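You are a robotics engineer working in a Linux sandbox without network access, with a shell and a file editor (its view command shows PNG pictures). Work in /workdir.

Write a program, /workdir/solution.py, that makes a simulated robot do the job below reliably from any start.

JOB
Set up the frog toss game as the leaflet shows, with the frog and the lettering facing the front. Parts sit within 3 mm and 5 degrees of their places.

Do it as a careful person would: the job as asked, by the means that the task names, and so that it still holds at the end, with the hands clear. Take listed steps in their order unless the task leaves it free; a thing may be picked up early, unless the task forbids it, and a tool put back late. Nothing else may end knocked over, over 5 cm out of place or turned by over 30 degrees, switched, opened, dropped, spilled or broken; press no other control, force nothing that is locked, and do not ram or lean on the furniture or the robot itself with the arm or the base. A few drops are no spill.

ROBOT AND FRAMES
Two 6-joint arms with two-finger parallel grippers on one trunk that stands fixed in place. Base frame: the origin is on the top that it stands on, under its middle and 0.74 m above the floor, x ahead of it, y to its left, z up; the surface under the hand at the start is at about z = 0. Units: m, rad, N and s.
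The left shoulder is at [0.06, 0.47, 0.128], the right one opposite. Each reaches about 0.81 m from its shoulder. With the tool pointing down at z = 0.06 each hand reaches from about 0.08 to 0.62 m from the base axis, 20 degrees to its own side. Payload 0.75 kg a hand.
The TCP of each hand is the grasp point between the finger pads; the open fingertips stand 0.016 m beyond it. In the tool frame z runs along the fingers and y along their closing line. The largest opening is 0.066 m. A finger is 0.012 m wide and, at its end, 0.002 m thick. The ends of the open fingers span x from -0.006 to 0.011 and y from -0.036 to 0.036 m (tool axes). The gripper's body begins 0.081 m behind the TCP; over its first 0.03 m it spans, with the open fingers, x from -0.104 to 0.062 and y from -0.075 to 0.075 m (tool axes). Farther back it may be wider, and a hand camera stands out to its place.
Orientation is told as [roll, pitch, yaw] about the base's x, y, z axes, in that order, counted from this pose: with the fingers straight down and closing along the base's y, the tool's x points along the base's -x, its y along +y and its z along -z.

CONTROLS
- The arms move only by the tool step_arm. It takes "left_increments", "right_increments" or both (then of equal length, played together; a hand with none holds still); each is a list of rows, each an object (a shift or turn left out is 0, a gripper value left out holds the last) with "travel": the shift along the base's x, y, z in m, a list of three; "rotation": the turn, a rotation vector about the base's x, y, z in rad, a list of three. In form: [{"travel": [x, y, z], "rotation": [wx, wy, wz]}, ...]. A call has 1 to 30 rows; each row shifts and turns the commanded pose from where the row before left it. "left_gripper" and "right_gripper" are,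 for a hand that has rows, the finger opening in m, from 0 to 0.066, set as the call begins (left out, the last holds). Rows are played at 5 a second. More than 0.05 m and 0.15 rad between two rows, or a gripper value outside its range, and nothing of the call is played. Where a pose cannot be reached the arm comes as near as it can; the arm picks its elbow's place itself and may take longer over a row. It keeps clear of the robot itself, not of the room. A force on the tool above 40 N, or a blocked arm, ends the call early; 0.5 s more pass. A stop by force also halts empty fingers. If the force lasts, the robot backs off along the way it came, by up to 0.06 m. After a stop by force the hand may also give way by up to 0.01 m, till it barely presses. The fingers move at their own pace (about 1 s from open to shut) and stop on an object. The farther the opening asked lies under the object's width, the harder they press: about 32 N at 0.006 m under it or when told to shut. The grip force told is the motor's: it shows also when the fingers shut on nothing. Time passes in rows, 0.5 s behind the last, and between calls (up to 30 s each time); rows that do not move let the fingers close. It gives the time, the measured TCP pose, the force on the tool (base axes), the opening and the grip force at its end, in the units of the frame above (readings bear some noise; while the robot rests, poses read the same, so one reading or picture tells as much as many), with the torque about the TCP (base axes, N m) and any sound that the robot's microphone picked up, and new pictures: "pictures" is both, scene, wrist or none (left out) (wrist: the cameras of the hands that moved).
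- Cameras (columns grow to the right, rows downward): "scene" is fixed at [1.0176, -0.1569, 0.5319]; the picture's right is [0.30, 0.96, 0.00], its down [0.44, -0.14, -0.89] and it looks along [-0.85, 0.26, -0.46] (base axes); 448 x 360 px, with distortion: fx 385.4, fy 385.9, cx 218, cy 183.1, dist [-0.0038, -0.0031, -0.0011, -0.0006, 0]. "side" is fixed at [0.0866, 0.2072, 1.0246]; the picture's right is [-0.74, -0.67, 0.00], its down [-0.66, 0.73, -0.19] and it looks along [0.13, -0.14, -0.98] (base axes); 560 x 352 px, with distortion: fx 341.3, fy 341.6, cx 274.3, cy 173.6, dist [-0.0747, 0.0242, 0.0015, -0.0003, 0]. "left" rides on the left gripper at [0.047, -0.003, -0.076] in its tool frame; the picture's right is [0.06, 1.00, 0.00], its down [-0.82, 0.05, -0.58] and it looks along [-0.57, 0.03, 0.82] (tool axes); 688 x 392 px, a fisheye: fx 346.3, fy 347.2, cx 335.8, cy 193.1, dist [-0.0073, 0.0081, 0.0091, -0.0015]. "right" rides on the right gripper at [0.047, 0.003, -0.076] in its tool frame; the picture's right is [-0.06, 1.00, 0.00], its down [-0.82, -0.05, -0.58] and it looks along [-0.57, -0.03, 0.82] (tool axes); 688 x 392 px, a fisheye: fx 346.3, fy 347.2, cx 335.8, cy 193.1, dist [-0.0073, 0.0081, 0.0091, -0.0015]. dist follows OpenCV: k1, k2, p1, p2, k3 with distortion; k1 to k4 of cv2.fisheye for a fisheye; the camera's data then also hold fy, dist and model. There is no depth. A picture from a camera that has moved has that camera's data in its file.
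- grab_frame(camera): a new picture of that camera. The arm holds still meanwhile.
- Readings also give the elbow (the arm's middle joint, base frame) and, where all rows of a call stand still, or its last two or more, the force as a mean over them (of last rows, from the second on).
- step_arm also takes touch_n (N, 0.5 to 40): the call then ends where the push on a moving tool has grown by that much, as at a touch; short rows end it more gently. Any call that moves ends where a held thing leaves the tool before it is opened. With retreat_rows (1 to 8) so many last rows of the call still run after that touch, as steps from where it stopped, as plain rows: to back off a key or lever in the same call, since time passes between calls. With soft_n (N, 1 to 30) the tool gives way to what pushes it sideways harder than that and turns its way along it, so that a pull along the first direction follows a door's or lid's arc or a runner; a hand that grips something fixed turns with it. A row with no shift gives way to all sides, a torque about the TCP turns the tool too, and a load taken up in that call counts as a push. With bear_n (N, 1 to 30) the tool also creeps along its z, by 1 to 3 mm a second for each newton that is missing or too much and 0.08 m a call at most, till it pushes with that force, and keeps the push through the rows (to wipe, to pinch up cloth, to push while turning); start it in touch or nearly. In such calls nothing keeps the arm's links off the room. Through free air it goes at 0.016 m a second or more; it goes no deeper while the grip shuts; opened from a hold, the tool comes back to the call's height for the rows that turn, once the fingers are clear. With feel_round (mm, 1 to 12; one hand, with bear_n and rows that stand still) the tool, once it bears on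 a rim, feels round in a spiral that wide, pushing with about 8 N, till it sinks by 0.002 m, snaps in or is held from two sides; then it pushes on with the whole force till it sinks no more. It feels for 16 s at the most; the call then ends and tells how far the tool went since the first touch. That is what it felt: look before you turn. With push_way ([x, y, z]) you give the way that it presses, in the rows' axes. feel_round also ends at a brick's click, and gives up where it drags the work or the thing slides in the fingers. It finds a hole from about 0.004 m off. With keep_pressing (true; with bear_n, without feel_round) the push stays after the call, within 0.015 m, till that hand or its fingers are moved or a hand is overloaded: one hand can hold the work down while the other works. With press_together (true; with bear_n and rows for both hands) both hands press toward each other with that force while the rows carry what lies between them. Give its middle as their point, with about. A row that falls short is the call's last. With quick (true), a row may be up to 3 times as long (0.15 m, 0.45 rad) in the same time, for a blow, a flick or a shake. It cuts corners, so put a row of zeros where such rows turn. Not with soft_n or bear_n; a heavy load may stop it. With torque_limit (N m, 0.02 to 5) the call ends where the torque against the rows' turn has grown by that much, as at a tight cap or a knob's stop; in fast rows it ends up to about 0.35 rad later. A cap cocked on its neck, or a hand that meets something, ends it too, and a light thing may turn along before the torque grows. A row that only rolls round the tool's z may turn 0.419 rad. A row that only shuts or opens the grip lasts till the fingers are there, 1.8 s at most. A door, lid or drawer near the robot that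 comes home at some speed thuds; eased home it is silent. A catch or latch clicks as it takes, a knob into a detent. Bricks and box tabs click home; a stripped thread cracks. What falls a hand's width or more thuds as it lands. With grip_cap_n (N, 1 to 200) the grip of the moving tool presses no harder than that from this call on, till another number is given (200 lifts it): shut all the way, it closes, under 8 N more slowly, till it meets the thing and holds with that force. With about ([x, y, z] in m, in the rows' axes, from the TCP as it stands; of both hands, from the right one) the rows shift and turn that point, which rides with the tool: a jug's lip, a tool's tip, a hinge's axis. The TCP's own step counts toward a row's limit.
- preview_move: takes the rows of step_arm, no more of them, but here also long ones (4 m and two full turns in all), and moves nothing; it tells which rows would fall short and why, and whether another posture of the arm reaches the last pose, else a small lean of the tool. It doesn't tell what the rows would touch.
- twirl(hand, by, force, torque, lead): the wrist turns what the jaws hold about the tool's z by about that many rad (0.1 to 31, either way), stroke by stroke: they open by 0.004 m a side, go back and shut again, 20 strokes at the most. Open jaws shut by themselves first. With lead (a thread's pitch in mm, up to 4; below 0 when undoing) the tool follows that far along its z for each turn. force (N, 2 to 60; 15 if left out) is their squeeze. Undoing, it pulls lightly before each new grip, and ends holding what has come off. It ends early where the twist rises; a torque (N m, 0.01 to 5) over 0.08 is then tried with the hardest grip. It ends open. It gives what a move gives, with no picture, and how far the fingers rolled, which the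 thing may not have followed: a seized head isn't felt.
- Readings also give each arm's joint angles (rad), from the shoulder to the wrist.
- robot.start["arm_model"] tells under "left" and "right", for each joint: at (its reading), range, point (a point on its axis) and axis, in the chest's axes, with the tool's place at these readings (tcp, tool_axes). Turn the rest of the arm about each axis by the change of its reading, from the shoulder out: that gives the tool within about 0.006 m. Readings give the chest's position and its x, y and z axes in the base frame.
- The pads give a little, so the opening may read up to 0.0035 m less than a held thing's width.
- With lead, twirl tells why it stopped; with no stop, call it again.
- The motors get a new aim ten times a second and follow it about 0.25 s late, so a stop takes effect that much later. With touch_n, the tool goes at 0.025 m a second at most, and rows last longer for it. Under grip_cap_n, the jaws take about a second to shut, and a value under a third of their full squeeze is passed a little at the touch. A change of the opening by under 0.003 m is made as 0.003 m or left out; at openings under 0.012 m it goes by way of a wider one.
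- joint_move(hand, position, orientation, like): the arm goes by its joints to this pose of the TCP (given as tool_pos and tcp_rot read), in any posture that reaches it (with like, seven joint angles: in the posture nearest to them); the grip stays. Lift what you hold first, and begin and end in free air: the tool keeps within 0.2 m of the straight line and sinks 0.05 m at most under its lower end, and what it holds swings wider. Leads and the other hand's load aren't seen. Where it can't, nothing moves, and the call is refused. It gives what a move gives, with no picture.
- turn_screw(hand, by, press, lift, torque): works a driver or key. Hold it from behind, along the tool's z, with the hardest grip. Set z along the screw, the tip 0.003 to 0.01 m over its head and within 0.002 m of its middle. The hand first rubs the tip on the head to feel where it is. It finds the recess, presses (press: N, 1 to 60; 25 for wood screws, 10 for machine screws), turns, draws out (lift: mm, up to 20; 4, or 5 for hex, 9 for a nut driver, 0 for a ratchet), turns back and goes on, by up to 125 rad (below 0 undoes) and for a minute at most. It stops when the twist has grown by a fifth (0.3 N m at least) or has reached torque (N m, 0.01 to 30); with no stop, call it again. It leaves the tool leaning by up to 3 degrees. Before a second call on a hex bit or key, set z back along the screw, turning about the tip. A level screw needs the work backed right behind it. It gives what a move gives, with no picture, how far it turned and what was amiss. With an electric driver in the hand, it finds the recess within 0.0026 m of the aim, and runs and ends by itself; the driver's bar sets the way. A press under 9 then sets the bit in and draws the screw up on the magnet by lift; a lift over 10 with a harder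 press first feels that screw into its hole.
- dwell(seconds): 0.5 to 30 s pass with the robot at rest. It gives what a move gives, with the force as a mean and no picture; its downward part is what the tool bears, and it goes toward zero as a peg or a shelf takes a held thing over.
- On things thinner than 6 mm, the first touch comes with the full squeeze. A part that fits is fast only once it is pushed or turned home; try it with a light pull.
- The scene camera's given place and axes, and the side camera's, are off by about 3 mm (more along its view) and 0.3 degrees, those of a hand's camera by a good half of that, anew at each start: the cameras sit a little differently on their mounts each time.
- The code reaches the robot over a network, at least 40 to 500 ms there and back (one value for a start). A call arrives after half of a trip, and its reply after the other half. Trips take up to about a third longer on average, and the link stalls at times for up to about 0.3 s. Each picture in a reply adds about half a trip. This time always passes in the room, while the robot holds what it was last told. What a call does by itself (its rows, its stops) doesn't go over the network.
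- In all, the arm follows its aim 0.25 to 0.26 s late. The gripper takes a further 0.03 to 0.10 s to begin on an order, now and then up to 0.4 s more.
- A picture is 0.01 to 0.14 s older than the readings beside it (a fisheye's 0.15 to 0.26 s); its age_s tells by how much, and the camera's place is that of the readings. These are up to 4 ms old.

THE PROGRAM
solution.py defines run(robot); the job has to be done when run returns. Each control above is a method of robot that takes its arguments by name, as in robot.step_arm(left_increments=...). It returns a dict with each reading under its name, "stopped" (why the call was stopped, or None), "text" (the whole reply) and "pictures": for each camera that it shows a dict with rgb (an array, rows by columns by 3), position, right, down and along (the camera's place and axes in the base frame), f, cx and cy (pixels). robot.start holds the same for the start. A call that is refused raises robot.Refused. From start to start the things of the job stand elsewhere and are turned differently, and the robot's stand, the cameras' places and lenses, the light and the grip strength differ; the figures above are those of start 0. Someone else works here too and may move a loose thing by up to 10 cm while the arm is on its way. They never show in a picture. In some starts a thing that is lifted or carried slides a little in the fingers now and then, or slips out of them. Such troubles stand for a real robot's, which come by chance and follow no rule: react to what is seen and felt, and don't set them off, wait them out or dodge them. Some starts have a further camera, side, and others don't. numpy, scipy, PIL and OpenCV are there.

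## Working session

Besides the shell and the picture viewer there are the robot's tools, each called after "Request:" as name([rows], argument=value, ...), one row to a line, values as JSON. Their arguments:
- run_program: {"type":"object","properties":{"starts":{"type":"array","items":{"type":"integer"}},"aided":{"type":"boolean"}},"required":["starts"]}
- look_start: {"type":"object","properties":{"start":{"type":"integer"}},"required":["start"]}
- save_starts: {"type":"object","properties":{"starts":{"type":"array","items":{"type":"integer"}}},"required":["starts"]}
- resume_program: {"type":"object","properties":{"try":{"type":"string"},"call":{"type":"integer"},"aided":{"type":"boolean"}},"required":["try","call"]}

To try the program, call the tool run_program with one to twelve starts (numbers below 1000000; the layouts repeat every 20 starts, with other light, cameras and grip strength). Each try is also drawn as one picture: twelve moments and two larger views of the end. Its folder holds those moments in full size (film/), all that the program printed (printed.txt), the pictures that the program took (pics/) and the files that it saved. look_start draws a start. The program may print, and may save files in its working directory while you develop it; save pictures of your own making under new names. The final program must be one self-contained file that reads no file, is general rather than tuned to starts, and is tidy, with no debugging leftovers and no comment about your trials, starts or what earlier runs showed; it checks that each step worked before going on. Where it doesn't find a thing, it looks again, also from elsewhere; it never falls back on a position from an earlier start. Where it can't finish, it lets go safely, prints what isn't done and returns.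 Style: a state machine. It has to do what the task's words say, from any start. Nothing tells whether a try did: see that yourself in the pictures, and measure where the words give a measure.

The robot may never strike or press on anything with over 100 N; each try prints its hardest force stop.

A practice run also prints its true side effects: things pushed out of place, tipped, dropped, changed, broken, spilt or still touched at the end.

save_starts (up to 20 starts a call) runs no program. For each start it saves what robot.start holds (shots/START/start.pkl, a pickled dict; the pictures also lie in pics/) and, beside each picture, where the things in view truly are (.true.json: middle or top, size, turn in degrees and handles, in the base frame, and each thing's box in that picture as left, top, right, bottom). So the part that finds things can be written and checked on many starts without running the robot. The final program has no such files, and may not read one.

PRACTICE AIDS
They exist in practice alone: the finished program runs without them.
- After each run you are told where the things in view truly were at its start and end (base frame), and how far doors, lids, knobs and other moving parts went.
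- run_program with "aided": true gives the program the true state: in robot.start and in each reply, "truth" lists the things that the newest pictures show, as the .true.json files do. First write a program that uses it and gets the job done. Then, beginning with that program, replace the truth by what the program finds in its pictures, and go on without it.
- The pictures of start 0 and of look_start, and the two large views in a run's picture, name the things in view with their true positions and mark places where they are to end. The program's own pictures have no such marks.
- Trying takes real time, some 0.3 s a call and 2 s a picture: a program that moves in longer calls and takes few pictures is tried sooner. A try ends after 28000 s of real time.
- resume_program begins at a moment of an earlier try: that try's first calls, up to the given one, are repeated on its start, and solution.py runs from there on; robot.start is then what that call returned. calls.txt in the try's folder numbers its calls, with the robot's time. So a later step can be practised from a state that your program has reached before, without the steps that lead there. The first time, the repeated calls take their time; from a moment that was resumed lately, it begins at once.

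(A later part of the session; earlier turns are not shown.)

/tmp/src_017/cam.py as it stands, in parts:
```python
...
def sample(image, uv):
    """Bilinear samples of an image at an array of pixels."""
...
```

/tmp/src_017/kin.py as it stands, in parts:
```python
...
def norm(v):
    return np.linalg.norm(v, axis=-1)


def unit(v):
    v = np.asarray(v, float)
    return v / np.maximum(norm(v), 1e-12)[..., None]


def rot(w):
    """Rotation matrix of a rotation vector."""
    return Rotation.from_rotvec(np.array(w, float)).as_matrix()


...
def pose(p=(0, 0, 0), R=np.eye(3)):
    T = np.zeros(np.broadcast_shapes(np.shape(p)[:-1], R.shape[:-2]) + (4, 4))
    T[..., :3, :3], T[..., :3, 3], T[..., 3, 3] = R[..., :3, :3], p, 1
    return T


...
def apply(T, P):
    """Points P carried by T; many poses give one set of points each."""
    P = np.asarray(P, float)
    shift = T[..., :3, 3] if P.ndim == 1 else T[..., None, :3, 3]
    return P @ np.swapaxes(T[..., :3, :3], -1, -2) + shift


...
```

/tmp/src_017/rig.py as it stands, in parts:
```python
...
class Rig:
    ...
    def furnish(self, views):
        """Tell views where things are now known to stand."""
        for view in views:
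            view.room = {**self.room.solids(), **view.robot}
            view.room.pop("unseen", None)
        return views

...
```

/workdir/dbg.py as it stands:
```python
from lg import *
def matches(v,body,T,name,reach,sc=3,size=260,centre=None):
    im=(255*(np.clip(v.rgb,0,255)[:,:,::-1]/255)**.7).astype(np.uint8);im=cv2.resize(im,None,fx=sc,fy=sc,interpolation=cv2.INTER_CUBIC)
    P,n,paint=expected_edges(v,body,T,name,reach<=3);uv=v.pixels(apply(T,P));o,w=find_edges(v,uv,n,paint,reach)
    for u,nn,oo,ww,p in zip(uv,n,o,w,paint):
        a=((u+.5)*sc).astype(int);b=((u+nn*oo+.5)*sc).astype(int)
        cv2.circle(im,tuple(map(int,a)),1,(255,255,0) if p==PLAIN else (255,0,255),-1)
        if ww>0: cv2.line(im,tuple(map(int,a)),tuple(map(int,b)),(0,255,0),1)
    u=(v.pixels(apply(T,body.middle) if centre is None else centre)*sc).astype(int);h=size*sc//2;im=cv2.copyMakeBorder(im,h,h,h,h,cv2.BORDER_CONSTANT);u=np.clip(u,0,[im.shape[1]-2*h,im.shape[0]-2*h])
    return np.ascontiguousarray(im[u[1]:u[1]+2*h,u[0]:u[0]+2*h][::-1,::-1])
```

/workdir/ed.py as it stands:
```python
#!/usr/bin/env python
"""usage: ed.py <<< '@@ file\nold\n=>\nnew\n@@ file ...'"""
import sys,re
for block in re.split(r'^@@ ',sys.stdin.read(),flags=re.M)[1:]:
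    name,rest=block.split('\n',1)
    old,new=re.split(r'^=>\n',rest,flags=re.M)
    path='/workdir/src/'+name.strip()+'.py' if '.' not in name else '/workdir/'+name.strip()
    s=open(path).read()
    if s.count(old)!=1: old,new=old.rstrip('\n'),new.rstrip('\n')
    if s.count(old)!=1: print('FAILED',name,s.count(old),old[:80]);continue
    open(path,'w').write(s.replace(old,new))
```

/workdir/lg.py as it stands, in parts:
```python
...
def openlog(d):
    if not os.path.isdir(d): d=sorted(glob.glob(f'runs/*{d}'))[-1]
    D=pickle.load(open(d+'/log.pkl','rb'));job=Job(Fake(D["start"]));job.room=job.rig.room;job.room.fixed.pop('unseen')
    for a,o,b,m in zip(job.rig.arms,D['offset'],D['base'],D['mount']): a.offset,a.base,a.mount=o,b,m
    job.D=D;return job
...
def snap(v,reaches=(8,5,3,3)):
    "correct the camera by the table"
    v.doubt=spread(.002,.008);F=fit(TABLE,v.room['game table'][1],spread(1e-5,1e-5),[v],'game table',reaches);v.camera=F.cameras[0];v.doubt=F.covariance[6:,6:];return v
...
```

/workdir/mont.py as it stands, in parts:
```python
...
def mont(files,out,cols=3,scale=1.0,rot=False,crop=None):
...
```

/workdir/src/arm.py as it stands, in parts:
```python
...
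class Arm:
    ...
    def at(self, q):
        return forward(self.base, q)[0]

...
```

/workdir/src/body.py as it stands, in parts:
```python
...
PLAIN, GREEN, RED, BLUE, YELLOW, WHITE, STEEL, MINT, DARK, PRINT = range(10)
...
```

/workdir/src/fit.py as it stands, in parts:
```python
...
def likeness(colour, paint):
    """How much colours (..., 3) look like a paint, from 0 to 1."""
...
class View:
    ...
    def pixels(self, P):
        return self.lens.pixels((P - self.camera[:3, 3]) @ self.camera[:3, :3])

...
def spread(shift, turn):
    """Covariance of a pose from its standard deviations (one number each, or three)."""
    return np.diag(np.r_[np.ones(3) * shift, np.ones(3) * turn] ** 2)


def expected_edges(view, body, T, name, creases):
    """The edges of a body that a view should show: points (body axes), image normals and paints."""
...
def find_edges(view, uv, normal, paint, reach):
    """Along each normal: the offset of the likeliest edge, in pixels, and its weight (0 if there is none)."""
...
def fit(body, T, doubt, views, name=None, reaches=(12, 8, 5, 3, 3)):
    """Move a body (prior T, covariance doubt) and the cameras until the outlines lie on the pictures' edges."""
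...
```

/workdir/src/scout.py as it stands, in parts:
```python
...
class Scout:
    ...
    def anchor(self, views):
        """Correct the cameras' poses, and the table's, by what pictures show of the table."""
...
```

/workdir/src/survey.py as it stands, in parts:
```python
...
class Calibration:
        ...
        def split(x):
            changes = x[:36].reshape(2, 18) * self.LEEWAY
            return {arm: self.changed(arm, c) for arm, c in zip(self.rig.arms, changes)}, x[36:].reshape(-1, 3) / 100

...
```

```bash
cd /workdir && grep -n -v " table \|probe\|above\|lettering\|STATE recover" runs/018_start24/notes.txt | cut -c1-150 | awk -F: '$1>261 && $1<440' | grep -v "refit.*wall\|STATE \(carry\|insert\|release\|choose\)\|placing\|closed"
```

```text
262: 824 c358 p156 STATE offer first side wall
263: 827 c359 p156 DROP first side wall [363.2 263.5 231.1]
264: 829 c361 p156 TROUBLE the first side wall slipped out of the left hand
266: 833 c362 p156 STATE find first side wall
267: 844 c366 p159 search first side wall 0.939 [137 180 146] [274.6 222.7 60.3] [2.2 7.0 6.8]
269: 852 c368 p161 STATE pick first side wall
270: 852 c368 p161 choice left 0.0558 0.066 7.32 [-28.0 0.0 27.5] [0.0 -1.0 0.0]
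276: 869 c376 p163 STATE offer first side wall
277: 874 c377 p163 STATE find first side wall
280: 884 c379 p165 STATE pick first side wall
281: 884 c379 p165 choice right 0.009 0.029 1.51 [12.0 0.0 42.8] [0.0 0.0 -1.0]
285: 906 c391 p167 STATE offer first side wall
286: 919 c393 p167 STATE find first side wall
303: 953 c412 p178 down [0.7 0.1 0.3 0.5 0.1 0.7] [2.3 3.2 1.5] F [3.7 4.5 8.1]
307: 957 c416 p180 placed first side wall [-0.1 0.9 0.9 10.2 5.8 -1.0]
309: 957 c416 p180 STATE find second side wall
311: 967 c418 p182 STATE pick second side wall
312: 967 c418 p182 choice left 0.009 0.029 1.13 [12.0 0.0 42.8] [0.0 0.0 -1.0]
330:1006 c442 p193 down [0.4 -0.3 0.1 -0.2 -0.3 0.7] [-2.9 4.4 5.3] F [1.1 -3.6 12.2]
334:1010 c446 p195 placed second side wall [0.1 -0.1 0.8 -7.9 2.7 1.8]
336:1010 c446 p195 STATE inspect None
338:1027 c450 p198 refit frog 0.491 [29 60 68] [ 87 110 123] [-0.7 -0.1 -1.0 33.7 -22.0 2.6]
339:1027 c450 p198 refit mill stand 0.885 [142 138 129] [164 156 142] [-0.6 0.1 0.3 0.1 7.5 -7.9]
340:1027 c450 p198 refit mill wheel 0.904 [121  96 102] [125 112 116] [-0.1 0.1 0.2 -1.7 -1.3 3.8]
341:1027 c450 p198 refit first hoop 0.392 [56 28 41] [119  92 108] [-0.2 0.0 -0.0 3.1 7.7 6.2]
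342:1027 c450 p198 refit second hoop 0.484 [38 56 39] [96 93 86] [0.3 0.6 -0.1 36.5 -2.1 0.6]
349:1027 c450 p198 STATE find frog
351:1044 c454 p201 refit frog 0.552 [67 77 36] [102 122 102] [-0.3 0.0 0.6 -8.5 0.5 0.3]
352:1044 c454 p201 search frog 0.585 [68 81 44] [294.3 11.5 80.7] [-0.1 0.1 10.0]
353:1044 c454 p201 refit frog 0.561 [66 77 40] [102 121 103] [0.0 0.0 0.0 0.9 -1.1 2.2]
355:1064 c457 p204 refit frog 0.586 [80 63 54] [122 110 104] [-0.4 -0.4 -0.4 -1.7 8.7 7.2]
356:1064 c457 p204 search frog 0.601 [81 66 55] [294.1 11.1 80.3] [-0.1 0.2 10.0]
357:1064 c457 p204 refit frog 0.6 [79 63 59] [122 109 104] [-0.0 -0.0 0.0 -2.5 1.0 -2.5]
359:1064 c457 p204 STATE find first hoop
361:1084 c460 p207 refit first hoop 0.657 [102  78  58] [127 124 111] [0.4 -0.2 -0.0 -4.0 -7.7 2.6]
363:1084 c460 p207 STATE find second hoop
365:1098 c463 p210 refit second hoop 0.565 [84 58 50] [127 108 105] [0.1 -0.2 0.0 -4.0 -1.9 -7.0]
366:1098 c463 p210 search second hoop 0.56 [59 81 50] [390.2 -61.3 77.2] [-0.0 0.0 10.0]
367:1098 c463 p210 refit second hoop 0.553 [81 58 49] [127 108 105] [0.0 0.0 0.0 0.7 0.0 -0.0]
369:1114 c466 p213 refit second hoop 0.585 [44 60 89] [110  93 127] [-0.2 -0.0 -0.1 1.0 -0.7 2.7]
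370:1114 c466 p213 search second hoop 0.585 [43 89 61] [390.0 -61.3 77.0] [-0.0 -0.0 10.0]
371:1114 c466 p213 refit second hoop 0.598 [49 61 88] [111  93 127] [-0.0 -0.0 0.0 -0.7 0.2 0.2]
373:1131 c469 p216 refit second hoop 0.477 [45 50 61] [111 114 102] [0.1 -0.4 -0.1 -0.9 -3.2 0.2]
374:1131 c469 p216 search second hoop 0.709 [19 20] [292.4 -73.4 69.4] [0.2 8.2 -5.8]
376:1153 c472 p219 refit second hoop 0.375 [14 14 14] [27 48 37] [-7.5 0.9 -4.3 8.9 -276.7 -197.6]
377:1153 c472 p219 search second hoop 0.478 [17 15 54] [389.2 -61.9 77.5] [-10.0 0.2 -0.2]
379:1170 c475 p222 refit second hoop 0.593 [43 50 25] [57 78 64] [0.9 0.0 -0.5 42.0 -26.7 1.9]
380:1170 c475 p222 STATE pick second hoop
381:1170 c475 p222 choice right 0.014 0.034 5.24 [-11.2 0.0 35.4] [1.0 0.0 0.0]
382:1178 c477 p223 refit second hoop 0.491 [27 44 51 12] [77 57 77 62] [0.1 1.1 -0.7 -7.1 0.4 9.0]
383:1178 c477 p223 TROUBLE the second hoop is no longer where it was
385:1180 c478 p223 STATE find second hoop
387:1194 c481 p226 refit second hoop 0.538 [24 44 32] [65 53 68] [0.2 1.8 -1.8 36.9 2.0 22.2]
388:1194 c481 p226 search second hoop 0.544 [46 31 47] [389.9 -60.7 76.6] [8.5 0.0 5.3]
389:1194 c481 p226 refit second hoop 0.515 [30 50 38] [86 58 85] [0.0 -0.4 0.2 -11.4 -0.4 1.1]
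391:1210 c484 p229 refit second hoop 0.433 [14 51 45] [73 97 84] [0.2 -0.7 0.5 -15.4 -4.6 2.0]
392:1210 c484 p229 search second hoop 0.564 [84 39 74] [389.9 -61.4 77.1] [-0.0 -0.0 10.0]
393:1210 c484 p229 refit second hoop 0.564 [40 85 72] [110 127 112] [0.0 0.0 0.0 0.9 -0.1 -0.7]
395:1228 c487 p232 refit second hoop 0.498 [48 62 53] [111 102 114] [0.0 -0.2 -0.3 -1.1 -4.5 2.7]
396:1228 c487 p232 search second hoop 0.735 [36] [297.6 63.6 71.8] [8.0 2.5 -5.4]
398:1247 c491 p235 refit second hoop 0.396 [9 3 7] [ 9 21 18] [-0.5 23.7 -27.1 238.8 -72.8 387.3]
399:1247 c491 p235 search second hoop 0.684 [61 47] [390.2 -61.4 76.9] [0.1 -0.0 10.0]
401:1268 c495 p238 refit second hoop 0.559 [40 61 83] [ 92 110 127] [-0.5 0.0 0.2 -6.9 3.2 -1.3]
403:1268 c495 p238 STATE inspect None
405:1282 c498 p241 refit frog 0.494 [39 61 67] [104 112 122] [-0.2 -0.0 -0.3 10.9 0.2 10.6]
406:1282 c498 p241 refit mill stand 0.886 [145 138 129] [166 157 142] [0.0 0.0 -0.0 1.3 1.1 1.0]
407:1282 c498 p241 refit mill wheel 0.924 [120 102 104] [125 113 115] [0.0 0.0 -0.0 1.8 2.9 -1.4]
408:1282 c498 p241 refit first hoop 0.395 [57 24 47] [119  92 113] [-0.4 0.1 -0.1 3.8 14.3 4.3]
409:1282 c498 p241 refit second hoop 0.42 [33 42 36] [97 86 81] [0.4 0.4 -0.3 22.5 -4.4 3.6]
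416:1282 c498 p241 STATE find frog
418:1296 c501 p244 refit frog 0.613 [67 88 46] [102 121 105] [0.0 0.1 0.2 -3.5 -6.9 -10.4]
419:1296 c501 p244 search frog 0.616 [65 46 91] [294.2 11.3 80.5] [-0.1 0.1 10.0]
420:1296 c501 p244 refit frog 0.622 [64 92 48] [102 121 105] [0.0 -0.0 0.0 -1.1 -0.7 -1.2]
422:1296 c501 p244 STATE find first hoop
424:1315 c504 p247 refit first hoop 0.452 [45 58 46] [105 122 103] [-0.0 0.1 0.2 4.0 7.5 -2.9]
425:1315 c504 p247 search first hoop 0.464 [20  0  6] [359.9 23.4 61.3] [4.9 -0.4 8.7]
427:1333 c507 p250 refit first hoop 0.251 [14 17 18] [63 69 63] [-0.4 1.0 4.5 -63.2 -131.4 91.9]
428:1333 c507 p250 search first hoop 0.638 [65 60 41] [381.0 95.1 77.3] [0.0 -0.1 10.0]
430:1350 c510 p253 refit first hoop 0.446 [31 65 53] [110 116 108] [0.2 0.0 -0.3 25.3 6.0 -1.2]
431:1350 c510 p253 search first hoop 0.554 [21 10  0] [389.1 200.4 25.8] [-7.4 -5.8 3.3]
432:1371 c514 p256 refit first hoop 0.353 [15 13 13] [43 37 36] [-13.5 5.6 -7.5 -85.3 -260.8 -157.2]
433:1371 c514 p256 search first hoop None
434:1403 c520 p259 search first hoop 0.939 [31  0] [332.1 28.3 60.7] [4.5 -0.7 8.9]
436:1419 c523 p262 refit first hoop 0.333 [37  1  8] [72 19 47] [0.8 -3.8 -11.1 20.9 77.2 -39.2]
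437:1419 c523 p262 search first hoop 0.451 [15 17  0] [355.2 25.2 70.7] [-2.6 -0.0 -9.6]
439:1439 c526 p265 refit first hoop 0.248 [13  2 21] [53 27 65] [-1.9 2.9 2.1 133.1 19.9 27.9]
```

```bash
cd /workdir && cat > t1.py <<'E'
from dbg import *
job=openlog(sys.argv[1]);ims=[]
for a in sys.argv[4:]:
    k,_,name=a.partition(':');v=snap(at(job,int(k)));name=name.replace('_',' ') or ' '.join(v.tag.split()[1:]);p=job.room.things[name]
    r=fit(p.body,p.T,spread(.001,.02),[v],name);v.camera=r.cameras[0];print(a,r.share)
    ims.append(matches(v,p.body,r.T,name,3,sc=int(sys.argv[2]),size=int(sys.argv[3])))
mont(ims,'v/a.png',cols=4)
E
OMP_NUM_THREADS=1 python t1.py 018_start24 3 160 195:first_hoop 196:first_hoop 197:first_hoop 195:frog 207 208 209 198 108 109 118 119
```

```text
195:first_hoop 0.5126050420168067
196:first_hoop 0.3611111111111111
197:first_hoop 0.2717391304347826
195:frog 0.5609756097560976
207 0.4666666666666667
208 0.5514018691588785
209 0.6614173228346457
198 0.4174757281553398
108 0.6306306306306306
109 0.5394736842105263
118 0.5609756097560976
119 0.6
```

View /workdir/v/a.png

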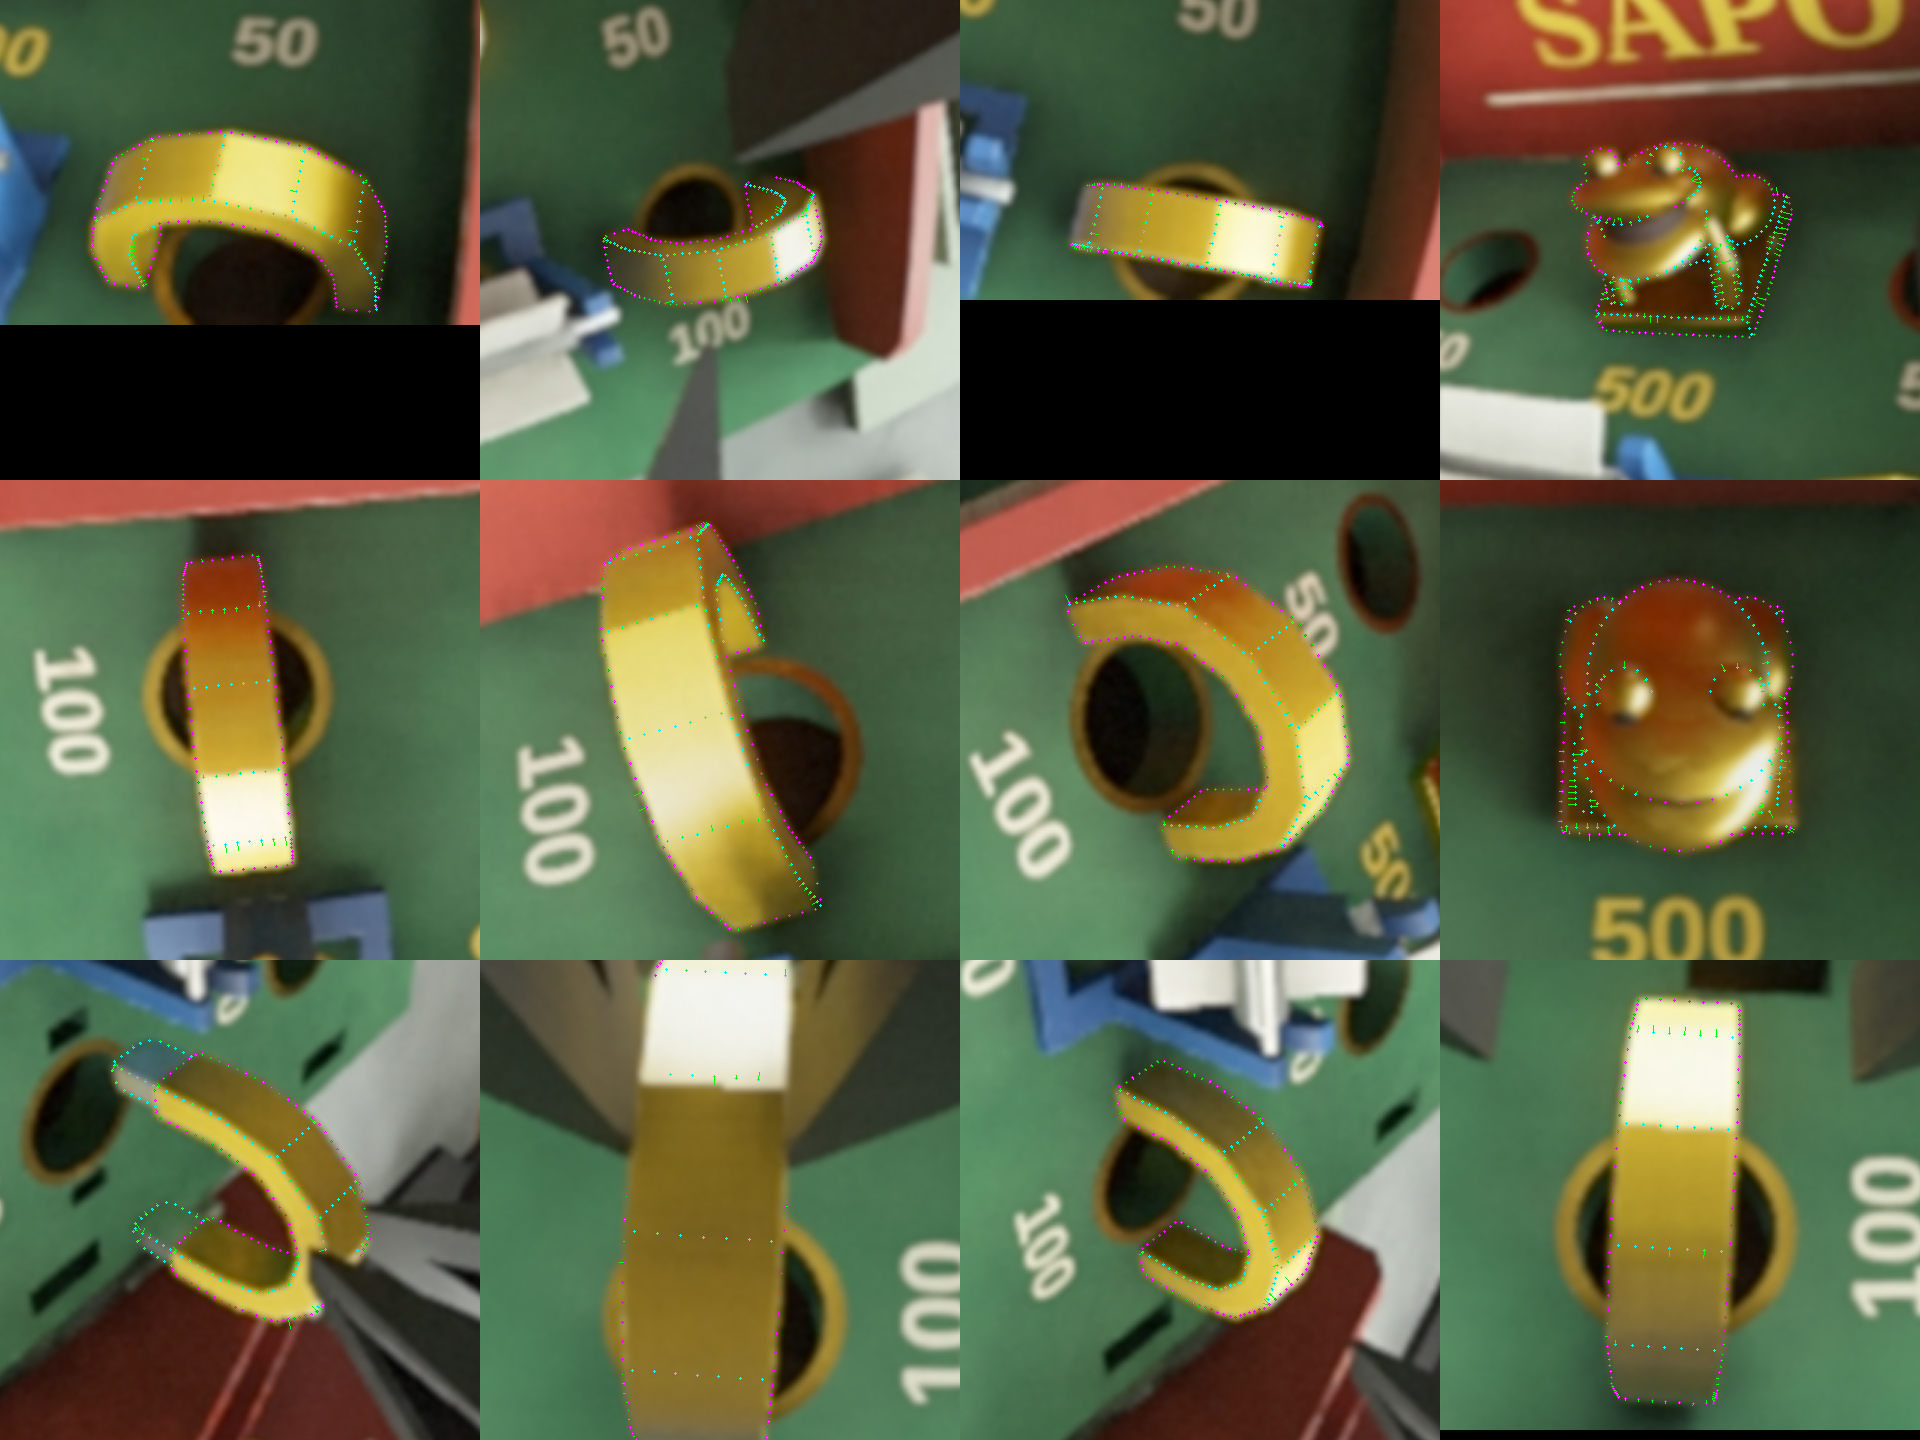

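```bash
cd /workdir && cat e1.py; cat > t8.py <<'E'
from dbg import *
job=openlog('018_start24')
for k,name in ((197,'first hoop'),(207,'first hoop')):
    v=snap(at(job,k));p=job.room.things[name];r=fit(p.body,p.T,spread(.001,.02),[v],name);v.camera=r.cameras[0]
    P,n,paint=expected_edges(v,p.body,r.T,name,True);uv=v.pixels(apply(r.T,P));o,w=find_edges(v,uv,n,paint,3)
    for j in np.flatnonzero(paint==YELLOW)[::18]:
        c=sample(v.rgb,(uv[j]+np.arange(-4,5,1)[:,None]*n[j])[None])[0];print(round(o[j],1),round(w[j],2),' '.join('%d,%d,%d'%tuple(x) for x in c))
E
OMP_NUM_THREADS=1 python t8.py
```

```text
# share of right and wrong poses on logged insertion pairs
from lg import *
import collections
res=collections.defaultdict(list);rg=np.random.default_rng(0)
for d in sorted(glob.glob('runs/016_start*')):
    job=openlog(d);L=job.D['log'];seen=collections.Counter()
    for k in range(1,len(L)):
        t=L[k]['tag'].split()
        if not t or t[0]!='insert' or L[k-1]['tag']!=L[k]['tag'] or L[k]['load'][L[k]['side']=='right'] is None or L[k]['time']-L[k-1]['time']>2.5: continue
        name=' '.join(t[1:]);seen[name]+=1
        if seen[name]>2: continue
        vs=[at(job,k-1),at(job,k)];vs=[snap(v) for v in vs];p=job.room.things[name];arm=vs[1].arm
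        F=fit(p.body,p.T,Hands.looseness(arm),vs,name)
        W=[]
        for j in range(2):
            T=moved(F.T,unit(rg.normal(size=3))*0.012,unit(rg.normal(size=3))*0.4);G=fit(p.body,T,Hands.looseness(arm),vs,name)
            if np.max(norm(apply(G.T,p.body.corners)-apply(F.T,p.body.corners)))>0.003: W.append(G.share)
        res[name.split()[-1]].append((F.share,F.matched/np.maximum(F.expected,1),max(W,default=0)))
for n,r in res.items():
    print(n,'right',np.sort([x[0] for x in r])[:12],np.median([x[0] for x in r]).round(2),'obs',np.sort([x[1][0] for x in r])[:4],'own',np.sort([x[1][1] for x in r])[:4],'wrong',np.sort([x[2] for x in r])[::-1][:6])
0.1 0.29 88,78,59 87,78,60 83,76,59 74,70,53 57,57,42 38,43,28 25,35,21 20,34,19 19,35,20
-2.8 0.0 157,121,18 157,121,19 155,120,22 147,114,24 128,99,21 103,78,14 86,64,11 76,59,13 68,56,16
-2.8 0.0 245,236,170 246,237,170 242,233,165 220,211,143 165,156,97 98,91,45 48,45,14 29,30,7 26,28,10
-2.8 0.0 134,101,19 130,98,21 118,90,23 94,73,20 63,51,13 36,32,7 22,24,7 17,22,9 16,23,10
-2.8 0.0 149,114,19 148,114,24 142,113,31 121,99,32 85,71,23 48,42,10 24,25,6 17,22,8 16,22,10
-0.0 0.0 113,90,31 115,95,33 109,95,35 93,86,31 71,72,25 51,59,21 42,53,20 40,52,22 43,53,24
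```

```bash
cd /workdir && cat > e4.py <<'E'
# shares of right and wrong poses: python e4.py kinds...   (view sets cached in v/sets.pkl)
from lg import *
import collections
res=collections.defaultdict(list);rg=np.random.default_rng(0);kinds=sys.argv[1:]
for d in sorted(glob.glob('runs/01[789]_start*')+glob.glob('runs/02[01]_start*')):
    job=openlog(d);L=job.D['log'];seen=collections.Counter();k=0
    while k<len(L):
        j=k
        while j<len(L) and L[j]['tag']==L[k]['tag']: j+=1
        t=L[k]['tag'].split();ks=list(range(k,j));k=j
        if not t: continue
        name=' '.join(t[1:]);seen[t[0],name]+=1
        if seen[t[0],name]>1: continue
        if t[0]=='find' and len(ks) in (2,3) and j<len(L): sets=[(name,ks,j)]
        elif t[0]=='insert' and len(ks)>5: sets=[(name,ks[3:5],ks[5])]
        elif t[0]=='inspect': sets=[(p.name,ks,ks[0]) for p in job.parts]
        else: continue
        for name,ks,ref in sets:
            if name.split()[-1] not in kinds: continue
            vs=[at(job,i) for i in ks];p=job.room.things[name]
            if t[0]=='find': p.T=L[ref]['things'][name]
            if p.T is None: continue
            if t[0]!='find':
                try: job.scout.anchor(vs)
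                except Trouble: continue
            F=fit(p.body,p.T,spread(.002,.05),job.rig.furnish(vs),name);W=[]
            for i in range(3):
                c=apply(F.T,p.body.middle);T=pose(c+unit(rg.normal(size=3))*0.008,rot(unit(rg.normal(size=3))*(0.5,1.5,3)[i]))@pose(-c)@F.T;G=fit(p.body,T,spread(.005,.2),vs,name)
                if min(np.max(norm(apply(G.T@tw,p.body.corners)-apply(F.T,p.body.corners))) for tw in p.twins)>0.005 and G.matched.sum()>25: W.append((G.share,G.merit))
            res[name.split()[-1],t[0]].append((F.share,F.merit,max(W,default=(0,0))[0],max([w[1] for w in W],default=-99),d.split('start')[1]))
for n,r in sorted(res.items()):
    r.sort();print(*n,len(r),'right',np.array([x[0] for x in r])[:5],[x[4] for x in r[:3]],np.mean([x[0] for x in r]).round(2),'wrong',np.sort([x[2] for x in r])[::-1][:4],np.mean([x[2] for x in r]).round(2),'least lead',min(x[1]-x[3] for x in r))
E
time OMP_NUM_THREADS=1 python e4.py frog hoop
```

```text
frog find 12 right [0.83 0.86 0.86 0.86 0.87] ['1', '12', '0'] 0.89 wrong [0.48 0.43 0.42 0.41] 0.33 least lead 269
frog insert 12 right [0.72 0.77 0.78 0.78 0.81] ['1', '10', '7'] 0.81 wrong [0.57 0.37 0.35 0.29] 0.28 least lead 78
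frog inspect 12 right [0.5  0.62 0.68 0.69 0.82] ['24', '10', '25'] 0.79 wrong [0.47 0.47 0.4  0.37] 0.32 least lead 212
hoop find 24 right [0.69 0.72 0.78 0.8  0.85] ['1', '1', '0'] 0.92 wrong [0.86 0.69 0.66 0.64] 0.37 least lead 26
hoop insert 23 right [0.65 0.72 0.74 0.77 0.79] ['24', '10', '25'] 0.83 wrong [0.68 0.61 0.59 0.58] 0.37 least lead 13
hoop inspect 24 right [0.4  0.4  0.44 0.47 0.49] ['24', '13', '11'] 0.58 wrong [0.68 0.62 0.62 0.53] 0.36 least lead 15
real	0m43.426s
user	0m40.544s
sys	0m1.291s
```

```bash
cd /workdir && cp src/fit.py /tmp/fit_b.py && ./ed.py <<'E'
@@ fit
        v = (np.log(np.minimum(r, g) / b) - 0.2) / 0.35
=>
        v = np.min([(np.log(np.minimum(r, g) / b) - 0.2) / 0.35, (np.minimum(r, g) - b - 10) / 25, (np.log(r / g) + 0.25) / 0.15], axis=0)
E
time OMP_NUM_THREADS=1 python e4.py frog hoop
./ed.py <<'E'
@@ fit
        change = np.max([change, 0.7 * glare, 0.7 * (likeness(outside, GREEN) - likeness(inside, GREEN))], axis=0)
=>
        depth = [np.maximum(c @ np.float32([0.7, 0.3, -1]), 0) + 12 for c in (inside, outside)]
        fading = (np.log(depth[0] / depth[1]) - 0.3) / 0.6 * likeness(inside, YELLOW)
        change = np.max([change, fading, 0.7 * glare, 0.7 * (likeness(outside, GREEN) - likeness(inside, GREEN))], axis=0)
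E
time OMP_NUM_THREADS=1 python e4.py frog hoop
```

```text
frog find 12 right [0.74 0.85 0.86 0.86 0.88] ['25', '12', '0'] 0.89 wrong [0.51 0.5  0.45 0.44] 0.37 least lead 289
frog insert 12 right [0.66 0.71 0.71 0.73 0.74] ['10', '22', '25'] 0.76 wrong [0.5  0.46 0.44 0.35] 0.33 least lead 80
frog inspect 12 right [0.61 0.61 0.62 0.66 0.74] ['25', '13', '10'] 0.76 wrong [0.5  0.49 0.48 0.47] 0.39 least lead 88
hoop find 24 right [0.7  0.73 0.78 0.8  0.85] ['1', '1', '0'] 0.93 wrong [0.87 0.69 0.66 0.66] 0.37 least lead 66
hoop insert 23 right [0.86 0.86 0.87 0.88 0.89] ['13', '24', '10'] 0.93 wrong [0.69 0.68 0.64 0.61] 0.39 least lead 59
hoop inspect 24 right [0.77 0.81 0.83 0.83 0.85] ['13', '24', '10'] 0.88 wrong [0.89 0.86 0.84 0.83] 0.48 least lead 40
frog find 12 right [0.74 0.87 0.87 0.87 0.87] ['25', '0', '12'] 0.89 wrong [0.51 0.47 0.44 0.42] 0.34 least lead 274
frog insert 12 right [0.68 0.72 0.73 0.73 0.74] ['10', '22', '6'] 0.77 wrong [0.49 0.44 0.36 0.35] 0.32 least lead 91
frog inspect 12 right [0.63 0.64 0.66 0.7  0.75] ['13', '25', '10'] 0.78 wrong [0.54 0.48 0.47 0.46] 0.39 least lead 125
hoop find 24 right [0.71 0.74 0.79 0.8  0.89] ['1', '1', '0'] 0.93 wrong [0.69 0.66 0.64 0.64] 0.34 least lead 134
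hoop insert 23 right [0.85 0.88 0.89 0.89 0.93] ['13', '10', '25'] 0.95 wrong [0.68 0.66 0.62 0.59] 0.37 least lead 82
hoop inspect 24 right [0.88 0.88 0.88 0.89 0.9 ] ['25', '13', '24'] 0.94 wrong [0.93 0.9  0.86 0.86] 0.5 least lead 7
real	0m42.969s
user	0m40.910s
sys	0m0.861s

real	0m42.888s
user	0m40.858s
sys	0m0.785s
```

```bash
cd /workdir && ./ed.py <<'E'
@@ fit
        v = np.min([(np.log(np.minimum(r, g) / b) - 0.2) / 0.35, (np.minimum(r, g) - b - 10) / 25, (np.log(r / g) + 0.25) / 0.15], axis=0)
=>
        v = np.minimum((np.log(np.minimum(r, g) / b) - 0.2) / 0.35, (np.minimum(r, g) - b - 10) / 25)
E
OMP_NUM_THREADS=1 python e4.py frog hoop; grep -n -v " table \|probe\|above\|lettering\|STATE recover" runs/018_start24/notes.txt | cut -c1-150 | awk -F: '$1>=440' | grep -v "refit.*wall\|STATE \(carry\|insert\|release\|choose\)\|placing" | tail -62 | head -50
```

```text
frog find 12 right [0.74 0.87 0.87 0.87 0.87] ['25', '0', '12'] 0.89 wrong [0.51 0.47 0.44 0.42] 0.34 least lead 274
frog insert 12 right [0.78 0.78 0.8  0.8  0.8 ] ['10', '23', '24'] 0.82 wrong [0.36 0.35 0.35 0.34] 0.3 least lead 150
frog inspect 12 right [0.63 0.63 0.65 0.72 0.8 ] ['13', '25', '10'] 0.8 wrong [0.49 0.48 0.47 0.46] 0.39 least lead 111
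hoop find 24 right [0.71 0.74 0.79 0.8  0.89] ['1', '1', '0'] 0.93 wrong [0.69 0.66 0.64 0.64] 0.34 least lead 134
hoop insert 23 right [0.86 0.86 0.9  0.9  0.92] ['13', '24', '25'] 0.95 wrong [0.69 0.66 0.63 0.59] 0.37 least lead 77
hoop inspect 24 right [0.88 0.88 0.88 0.89 0.89] ['25', '24', '13'] 0.94 wrong [0.9  0.87 0.86 0.85] 0.49 least lead 54
515:1774 c599 p331 refit first hoop 0.534 [41 28 65] [90 77 84] [1.8 1.0 -0.5 -30.6 -17.7 -4.7]
516:1774 c599 p331 STATE pick first hoop
517:1774 c599 p331 choice left 0.014 0.022 2.11 [0.0 0.0 38.4] [-0.0 0.0 -1.0]
518:1784 c601 p332 refit first hoop 0.488 [43 28 25 66] [98 78 74 82] [-0.7 -0.2 -1.9 13.9 34.4 1.8]
519:1784 c601 p332 TROUBLE the first hoop is no longer where it was
521:1787 c602 p332 STATE find first hoop
522:1800 c605 p335 refit first hoop 0.644 [21 38 35] [48 50 48] [-0.1 -0.8 -24.7 -117.9 17.9 -7.4]
523:1800 c605 p335 STATE pick first hoop
524:1800 c605 p335 TROUBLE there is no way to take the first hoop
526:1800 c605 p335 STATE find first hoop
527:1812 c608 p338 refit first hoop 0.633 [23 37 33] [45 55 47] [3.5 0.3 -1.8 -7.7 12.7 5.6]
528:1812 c608 p338 STATE pick first hoop
529:1812 c608 p338 TROUBLE there is no way to take the first hoop
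531:1812 c608 p338 STATE find first hoop
532:1829 c612 p341 refit first hoop 0.562 [ 0 14 31] [22 26 32] [18.2 -2.1 -13.8 -24.0 165.6 -9.3]
533:1829 c612 p341 search first hoop 0.612 [27 39  5] [390.8 193.6 11.1] [0.6 -0.6 10.0]
534:1841 c615 p344 refit first hoop 0.613 [34 18 21] [42 32 45] [-0.8 -0.0 -3.8 0.5 30.9 -1.9]
535:1841 c615 p344 STATE pick first hoop
536:1841 c615 p344 TROUBLE there is no way to take the first hoop
538:1841 c615 p344 STATE find first hoop
539:1852 c618 p347 refit first hoop 0.526 [30 27  4] [46 47 23] [-2.2 0.2 1.5 35.8 -17.8 9.1]
540:1852 c618 p347 search first hoop 0.547 [27 45 45] [365.9 192.7 31.0] [9.3 0.3 -3.6]
541:1865 c621 p350 refit first hoop 0.468 [27 24 23] [42 64 52] [-0.3 -0.5 -5.6 -22.7 -57.2 -7.7]
542:1865 c621 p350 search first hoop 0.582 [34 12 32] [385.6 193.0 8.1] [2.6 -0.1 9.7]
543:1875 c624 p353 refit first hoop 0.507 [ 6 22  7] [18 40 11] [0.3 2.1 -10.8 79.5 -2.6 -2.8]
544:1875 c624 p353 search first hoop 0.543 [37 48 34] [375.9 190.7 40.0] [8.5 0.8 -5.2]
545:1889 c627 p356 refit first hoop 0.418 [46 20 21] [77 57 74] [-26.1 1.1 -20.5 21.1 711.9 86.8]
546:1889 c627 p356 search first hoop None
547:1906 c631 p359 search first hoop 0.56 [44 17] [328.9 15.5 87.0] [9.7 2.3 -0.1]
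549:1922 c634 p362 refit first hoop 0.308 [17 20 33] [68 68 91] [-1.7 -4.6 -5.1 65.6 -44.5 -19.4]
550:1922 c634 p362 search first hoop None
551:1964 c643 p370 search first hoop 0.701 [43 51] [380.9 96.0 81.3] [-9.8 0.1 -2.0]
553:1982 c646 p373 refit first hoop 0.532 [28 42 37] [63 61 77] [0.6 -0.3 -5.8 -146.6 2.3 -7.0]
554:1982 c646 p373 STATE pick first hoop
555:1982 c646 p373 choice left 0.014 0.034 1.07 [-11.2 0.0 35.4] [1.0 0.0 0.3]
556:1991 c648 p374 refit first hoop 0.573 [33 32 42 43] [62 63 61 76] [0.1 0.0 -0.1 -2.6 0.9 -0.4]
557:1998 c654 p374 closed first hoop 0.000599 0.014 0.0134 [0.3 1.3 -0.4 5.6 -2.7 -0.0]
558:2000 c656 p375 refit first hoop 0.625 [20] [32] [-0.3 -0.3 -0.3 26.2 -1.3 18.1]
559:2003 c657 p375 STATE offer first hoop
560:2009 c658 p375 STATE find first hoop
561:2027 c662 p378 refit first hoop 0.321 [31 23 39] [ 95  89 106] [0.8 2.2 -0.3 -79.2 35.8 16.4]
562:2027 c662 p378 search first hoop 0.682 [65 61 69] [329.5 -0.1 298.4] [-3.0 -9.2 -2.4]
563:2027 c662 p378 refit first hoop 0.694 [65 60 72] [101  90  93] [-0.2 -0.3 0.1 8.0 -4.4 12.6]
565:2027 c662 p378 STATE pick first hoop
566:2027 c662 p378 choice right 0.014 0.034 1.04 [-19.5 0.0 27.1] [0.3 0.0 1.0]
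567:2036 c664 p379 refit first hoop 0.736 [55 69 58 74] [67 99 88 94] [-0.5 -0.3 0.1 -3.3 -4.8 -3.4]
568:2044 c672 p379 closed first hoop 0.00246 0.014 0.0133 [0.0 -0.3 -0.7 -3.6 -2.9 1.1]
569:2047 c675 p380 refit first hoop 0.781 [25] [32] [-0.7 -0.4 0.2 -7.8 7.1 -27.5]
572:2047 c675 p380 STATE offer first hoop
573:2059 c677 p380 STATE find first hoop
```

```bash
cd /workdir && grep -n "STATE inspect" runs/017_start13/notes.txt runs/018_start25/notes.txt; grep "refit.*hoop" runs/017_start1/notes.txt | head -12; grep "refit frog" runs/018_start25/notes.txt | head -3;  OMP_NUM_THREADS=1 python e4.py stand wheel wall
```

```text
runs/017_start13/notes.txt:272: 656 c324 p166 STATE inspect None
runs/018_start25/notes.txt:338: 984 c451 p204 STATE inspect None
 538 c184 p87 refit first hoop 0.717 [96 70 64] [115 110  96] [0.2 -1.0 -0.3 2.6 0.7 0.8]
 544 c186 p88 refit first hoop 0.764 [78 97 71 62] [ 84 115 110  94] [-0.1 -0.0 -0.1 -0.9 0.7 -1.7]
 552 c191 p89 refit first hoop 0.915 [54] [59] [0.0 0.3 0.0 7.6 -2.8 0.7]
 575 c197 p92 refit first hoop 0.851 [78 48] [91 57] [-0.4 5.2 -5.1 71.5 2.2 -5.2]
 580 c201 p94 refit first hoop 0.781 [84 41] [102  58] [0.0 0.0 0.4 1.4 1.4 -0.1]
 587 c206 p96 refit first hoop 0.792 [96 37] [110  58] [0.0 0.1 -0.3 2.3 -0.6 1.3]
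 590 c209 p98 refit first hoop 0.732 [84 39] [110  58] [0.2 0.1 -0.0 -2.6 -3.8 -0.4]
 595 c213 p100 refit first hoop 0.709 [92 54] [122  84] [0.2 0.1 -0.3 -4.2 -2.3 -0.7]
 610 c216 p103 refit second hoop 0.683 [86 69 65] [114 111  97] [-0.3 -1.4 -0.4 -2.6 1.7 -0.9]
 618 c218 p104 refit second hoop 0.716 [86 87 68 66] [105 115 111  98] [0.4 0.2 0.4 2.6 -2.3 -0.1]
 628 c224 p105 refit second hoop 0.5 [42] [84] [-0.6 0.3 -0.1 5.8 20.4 4.2]
 651 c229 p108 refit second hoop 0.884 [116  71  96] [131  79 110] [-0.0 0.3 -0.8 0.4 -12.0 0.6]
 124 c26 p20 refit frog 0.881 [ 95 133 150] [105 157 167] [-2.1 -0.6 2.1 2.3 7.2 7.5]
 127 c27 p21 refit frog 0.882 [ 99  95 130 147] [106 105 156 167] [-0.3 0.3 -0.1 3.8 -3.0 -0.9]
 134 c33 p22 refit frog 0.958 [69] [72] [0.9 0.6 0.2 5.1 -6.9 -8.5]
stand find 12 right [0.73 0.87 0.92 0.93 0.93] ['24', '13', '10'] 0.92 wrong [0.53 0.46 0.35 0.33] 0.25 least lead 564
stand insert 12 right [0.86 0.91 0.91 0.91 0.92] ['24', '25', '10'] 0.93 wrong [0.4  0.32 0.27 0.25] 0.2 least lead 388
stand inspect 12 right [0.83 0.84 0.84 0.85 0.86] ['10', '23', '12'] 0.87 wrong [0.58 0.48 0.47 0.45] 0.35 least lead 328
wall find 34 right [0.85 0.85 0.86 0.86 0.87] ['13', '23', '10'] 0.93 wrong [0.78 0.77 0.62 0.52] 0.31 least lead 30
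wall insert 36 right [0.78 0.8  0.81 0.84 0.85] ['25', '24', '13'] 0.92 wrong [0.78 0.6  0.58 0.54] 0.26 least lead 42
wall inspect 36 right [0.79 0.84 0.89 0.9  0.91] ['24', '6', '6'] 0.96 wrong [0.88 0.86 0.71 0.61] 0.27 least lead 27
wheel find 12 right [0.89 0.92 0.92 0.93 0.94] ['0', '24', '13'] 0.94 wrong [0.41 0.39 0.39 0.37] 0.31 least lead 420
wheel insert 12 right [0.77 0.77 0.79 0.79 0.8 ] ['7', '1', '12'] 0.83 wrong [0.44 0.43 0.42 0.41] 0.35 least lead 145
wheel inspect 12 right [0.85 0.88 0.88 0.89 0.89] ['0', '23', '7'] 0.9 wrong [0.62 0.51 0.48 0.46] 0.43 least lead 206
```

```bash
cd /workdir && cat > t1.py <<'E'
from dbg import *
ims=[];jobs={}
for a in sys.argv[3:]:
    d,k,*name=a.split(':');job=jobs.get(d) or jobs.setdefault(d,openlog(d));v=at(job,int(k));name=''.join(name).replace('_',' ') or ' '.join(v.tag.split()[1:]);p=job.room.things[name]
    r=fit(p.body,p.T,spread(.003,.05),[v],name);v.camera=r.cameras[0];print(a,round(r.share,2),end='; ')
    ims.append(matches(v,p.body,r.T,name,3,sc=int(sys.argv[1]),size=int(sys.argv[2])))
mont(ims,'v/a.png',cols=4)
E
sed -i 's/if ww>0: cv2.line(im,tuple(map(int,a)),tuple(map(int,b)),(0,255,0),1)/if ww>0: cv2.line(im,tuple(map(int,a)),tuple(map(int,b)),(0,255,0),1)\n        if p!=PLAIN and (ww==0 or abs(oo)>1.5): cv2.circle(im,tuple(map(int,a)),3,(255,255,255),1)/' dbg.py
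OMP_NUM_THREADS=1 python t1.py 3 130 017_start1:85 017_start1:86 017_start1:101 017_start1:102 017_start13:166:frog 017_start13:167:frog 017_start13:168:frog 018_start25:204:frog 018_start25:205:frog 018_start25:206:frog 018_start25:26 018_start25:27
```

```text
017_start1:85 0.65; 017_start1:86 0.89; 017_start1:101 0.65; 017_start1:102 0.79; 017_start13:166:frog 0.65; 017_start13:167:frog 0.64; 017_start13:168:frog 0.61; 018_start25:204:frog 0.69; 018_start25:205:frog 0.73; 018_start25:206:frog 0.57; 018_start25:26 0.71; 018_start25:27 0.9; 
```

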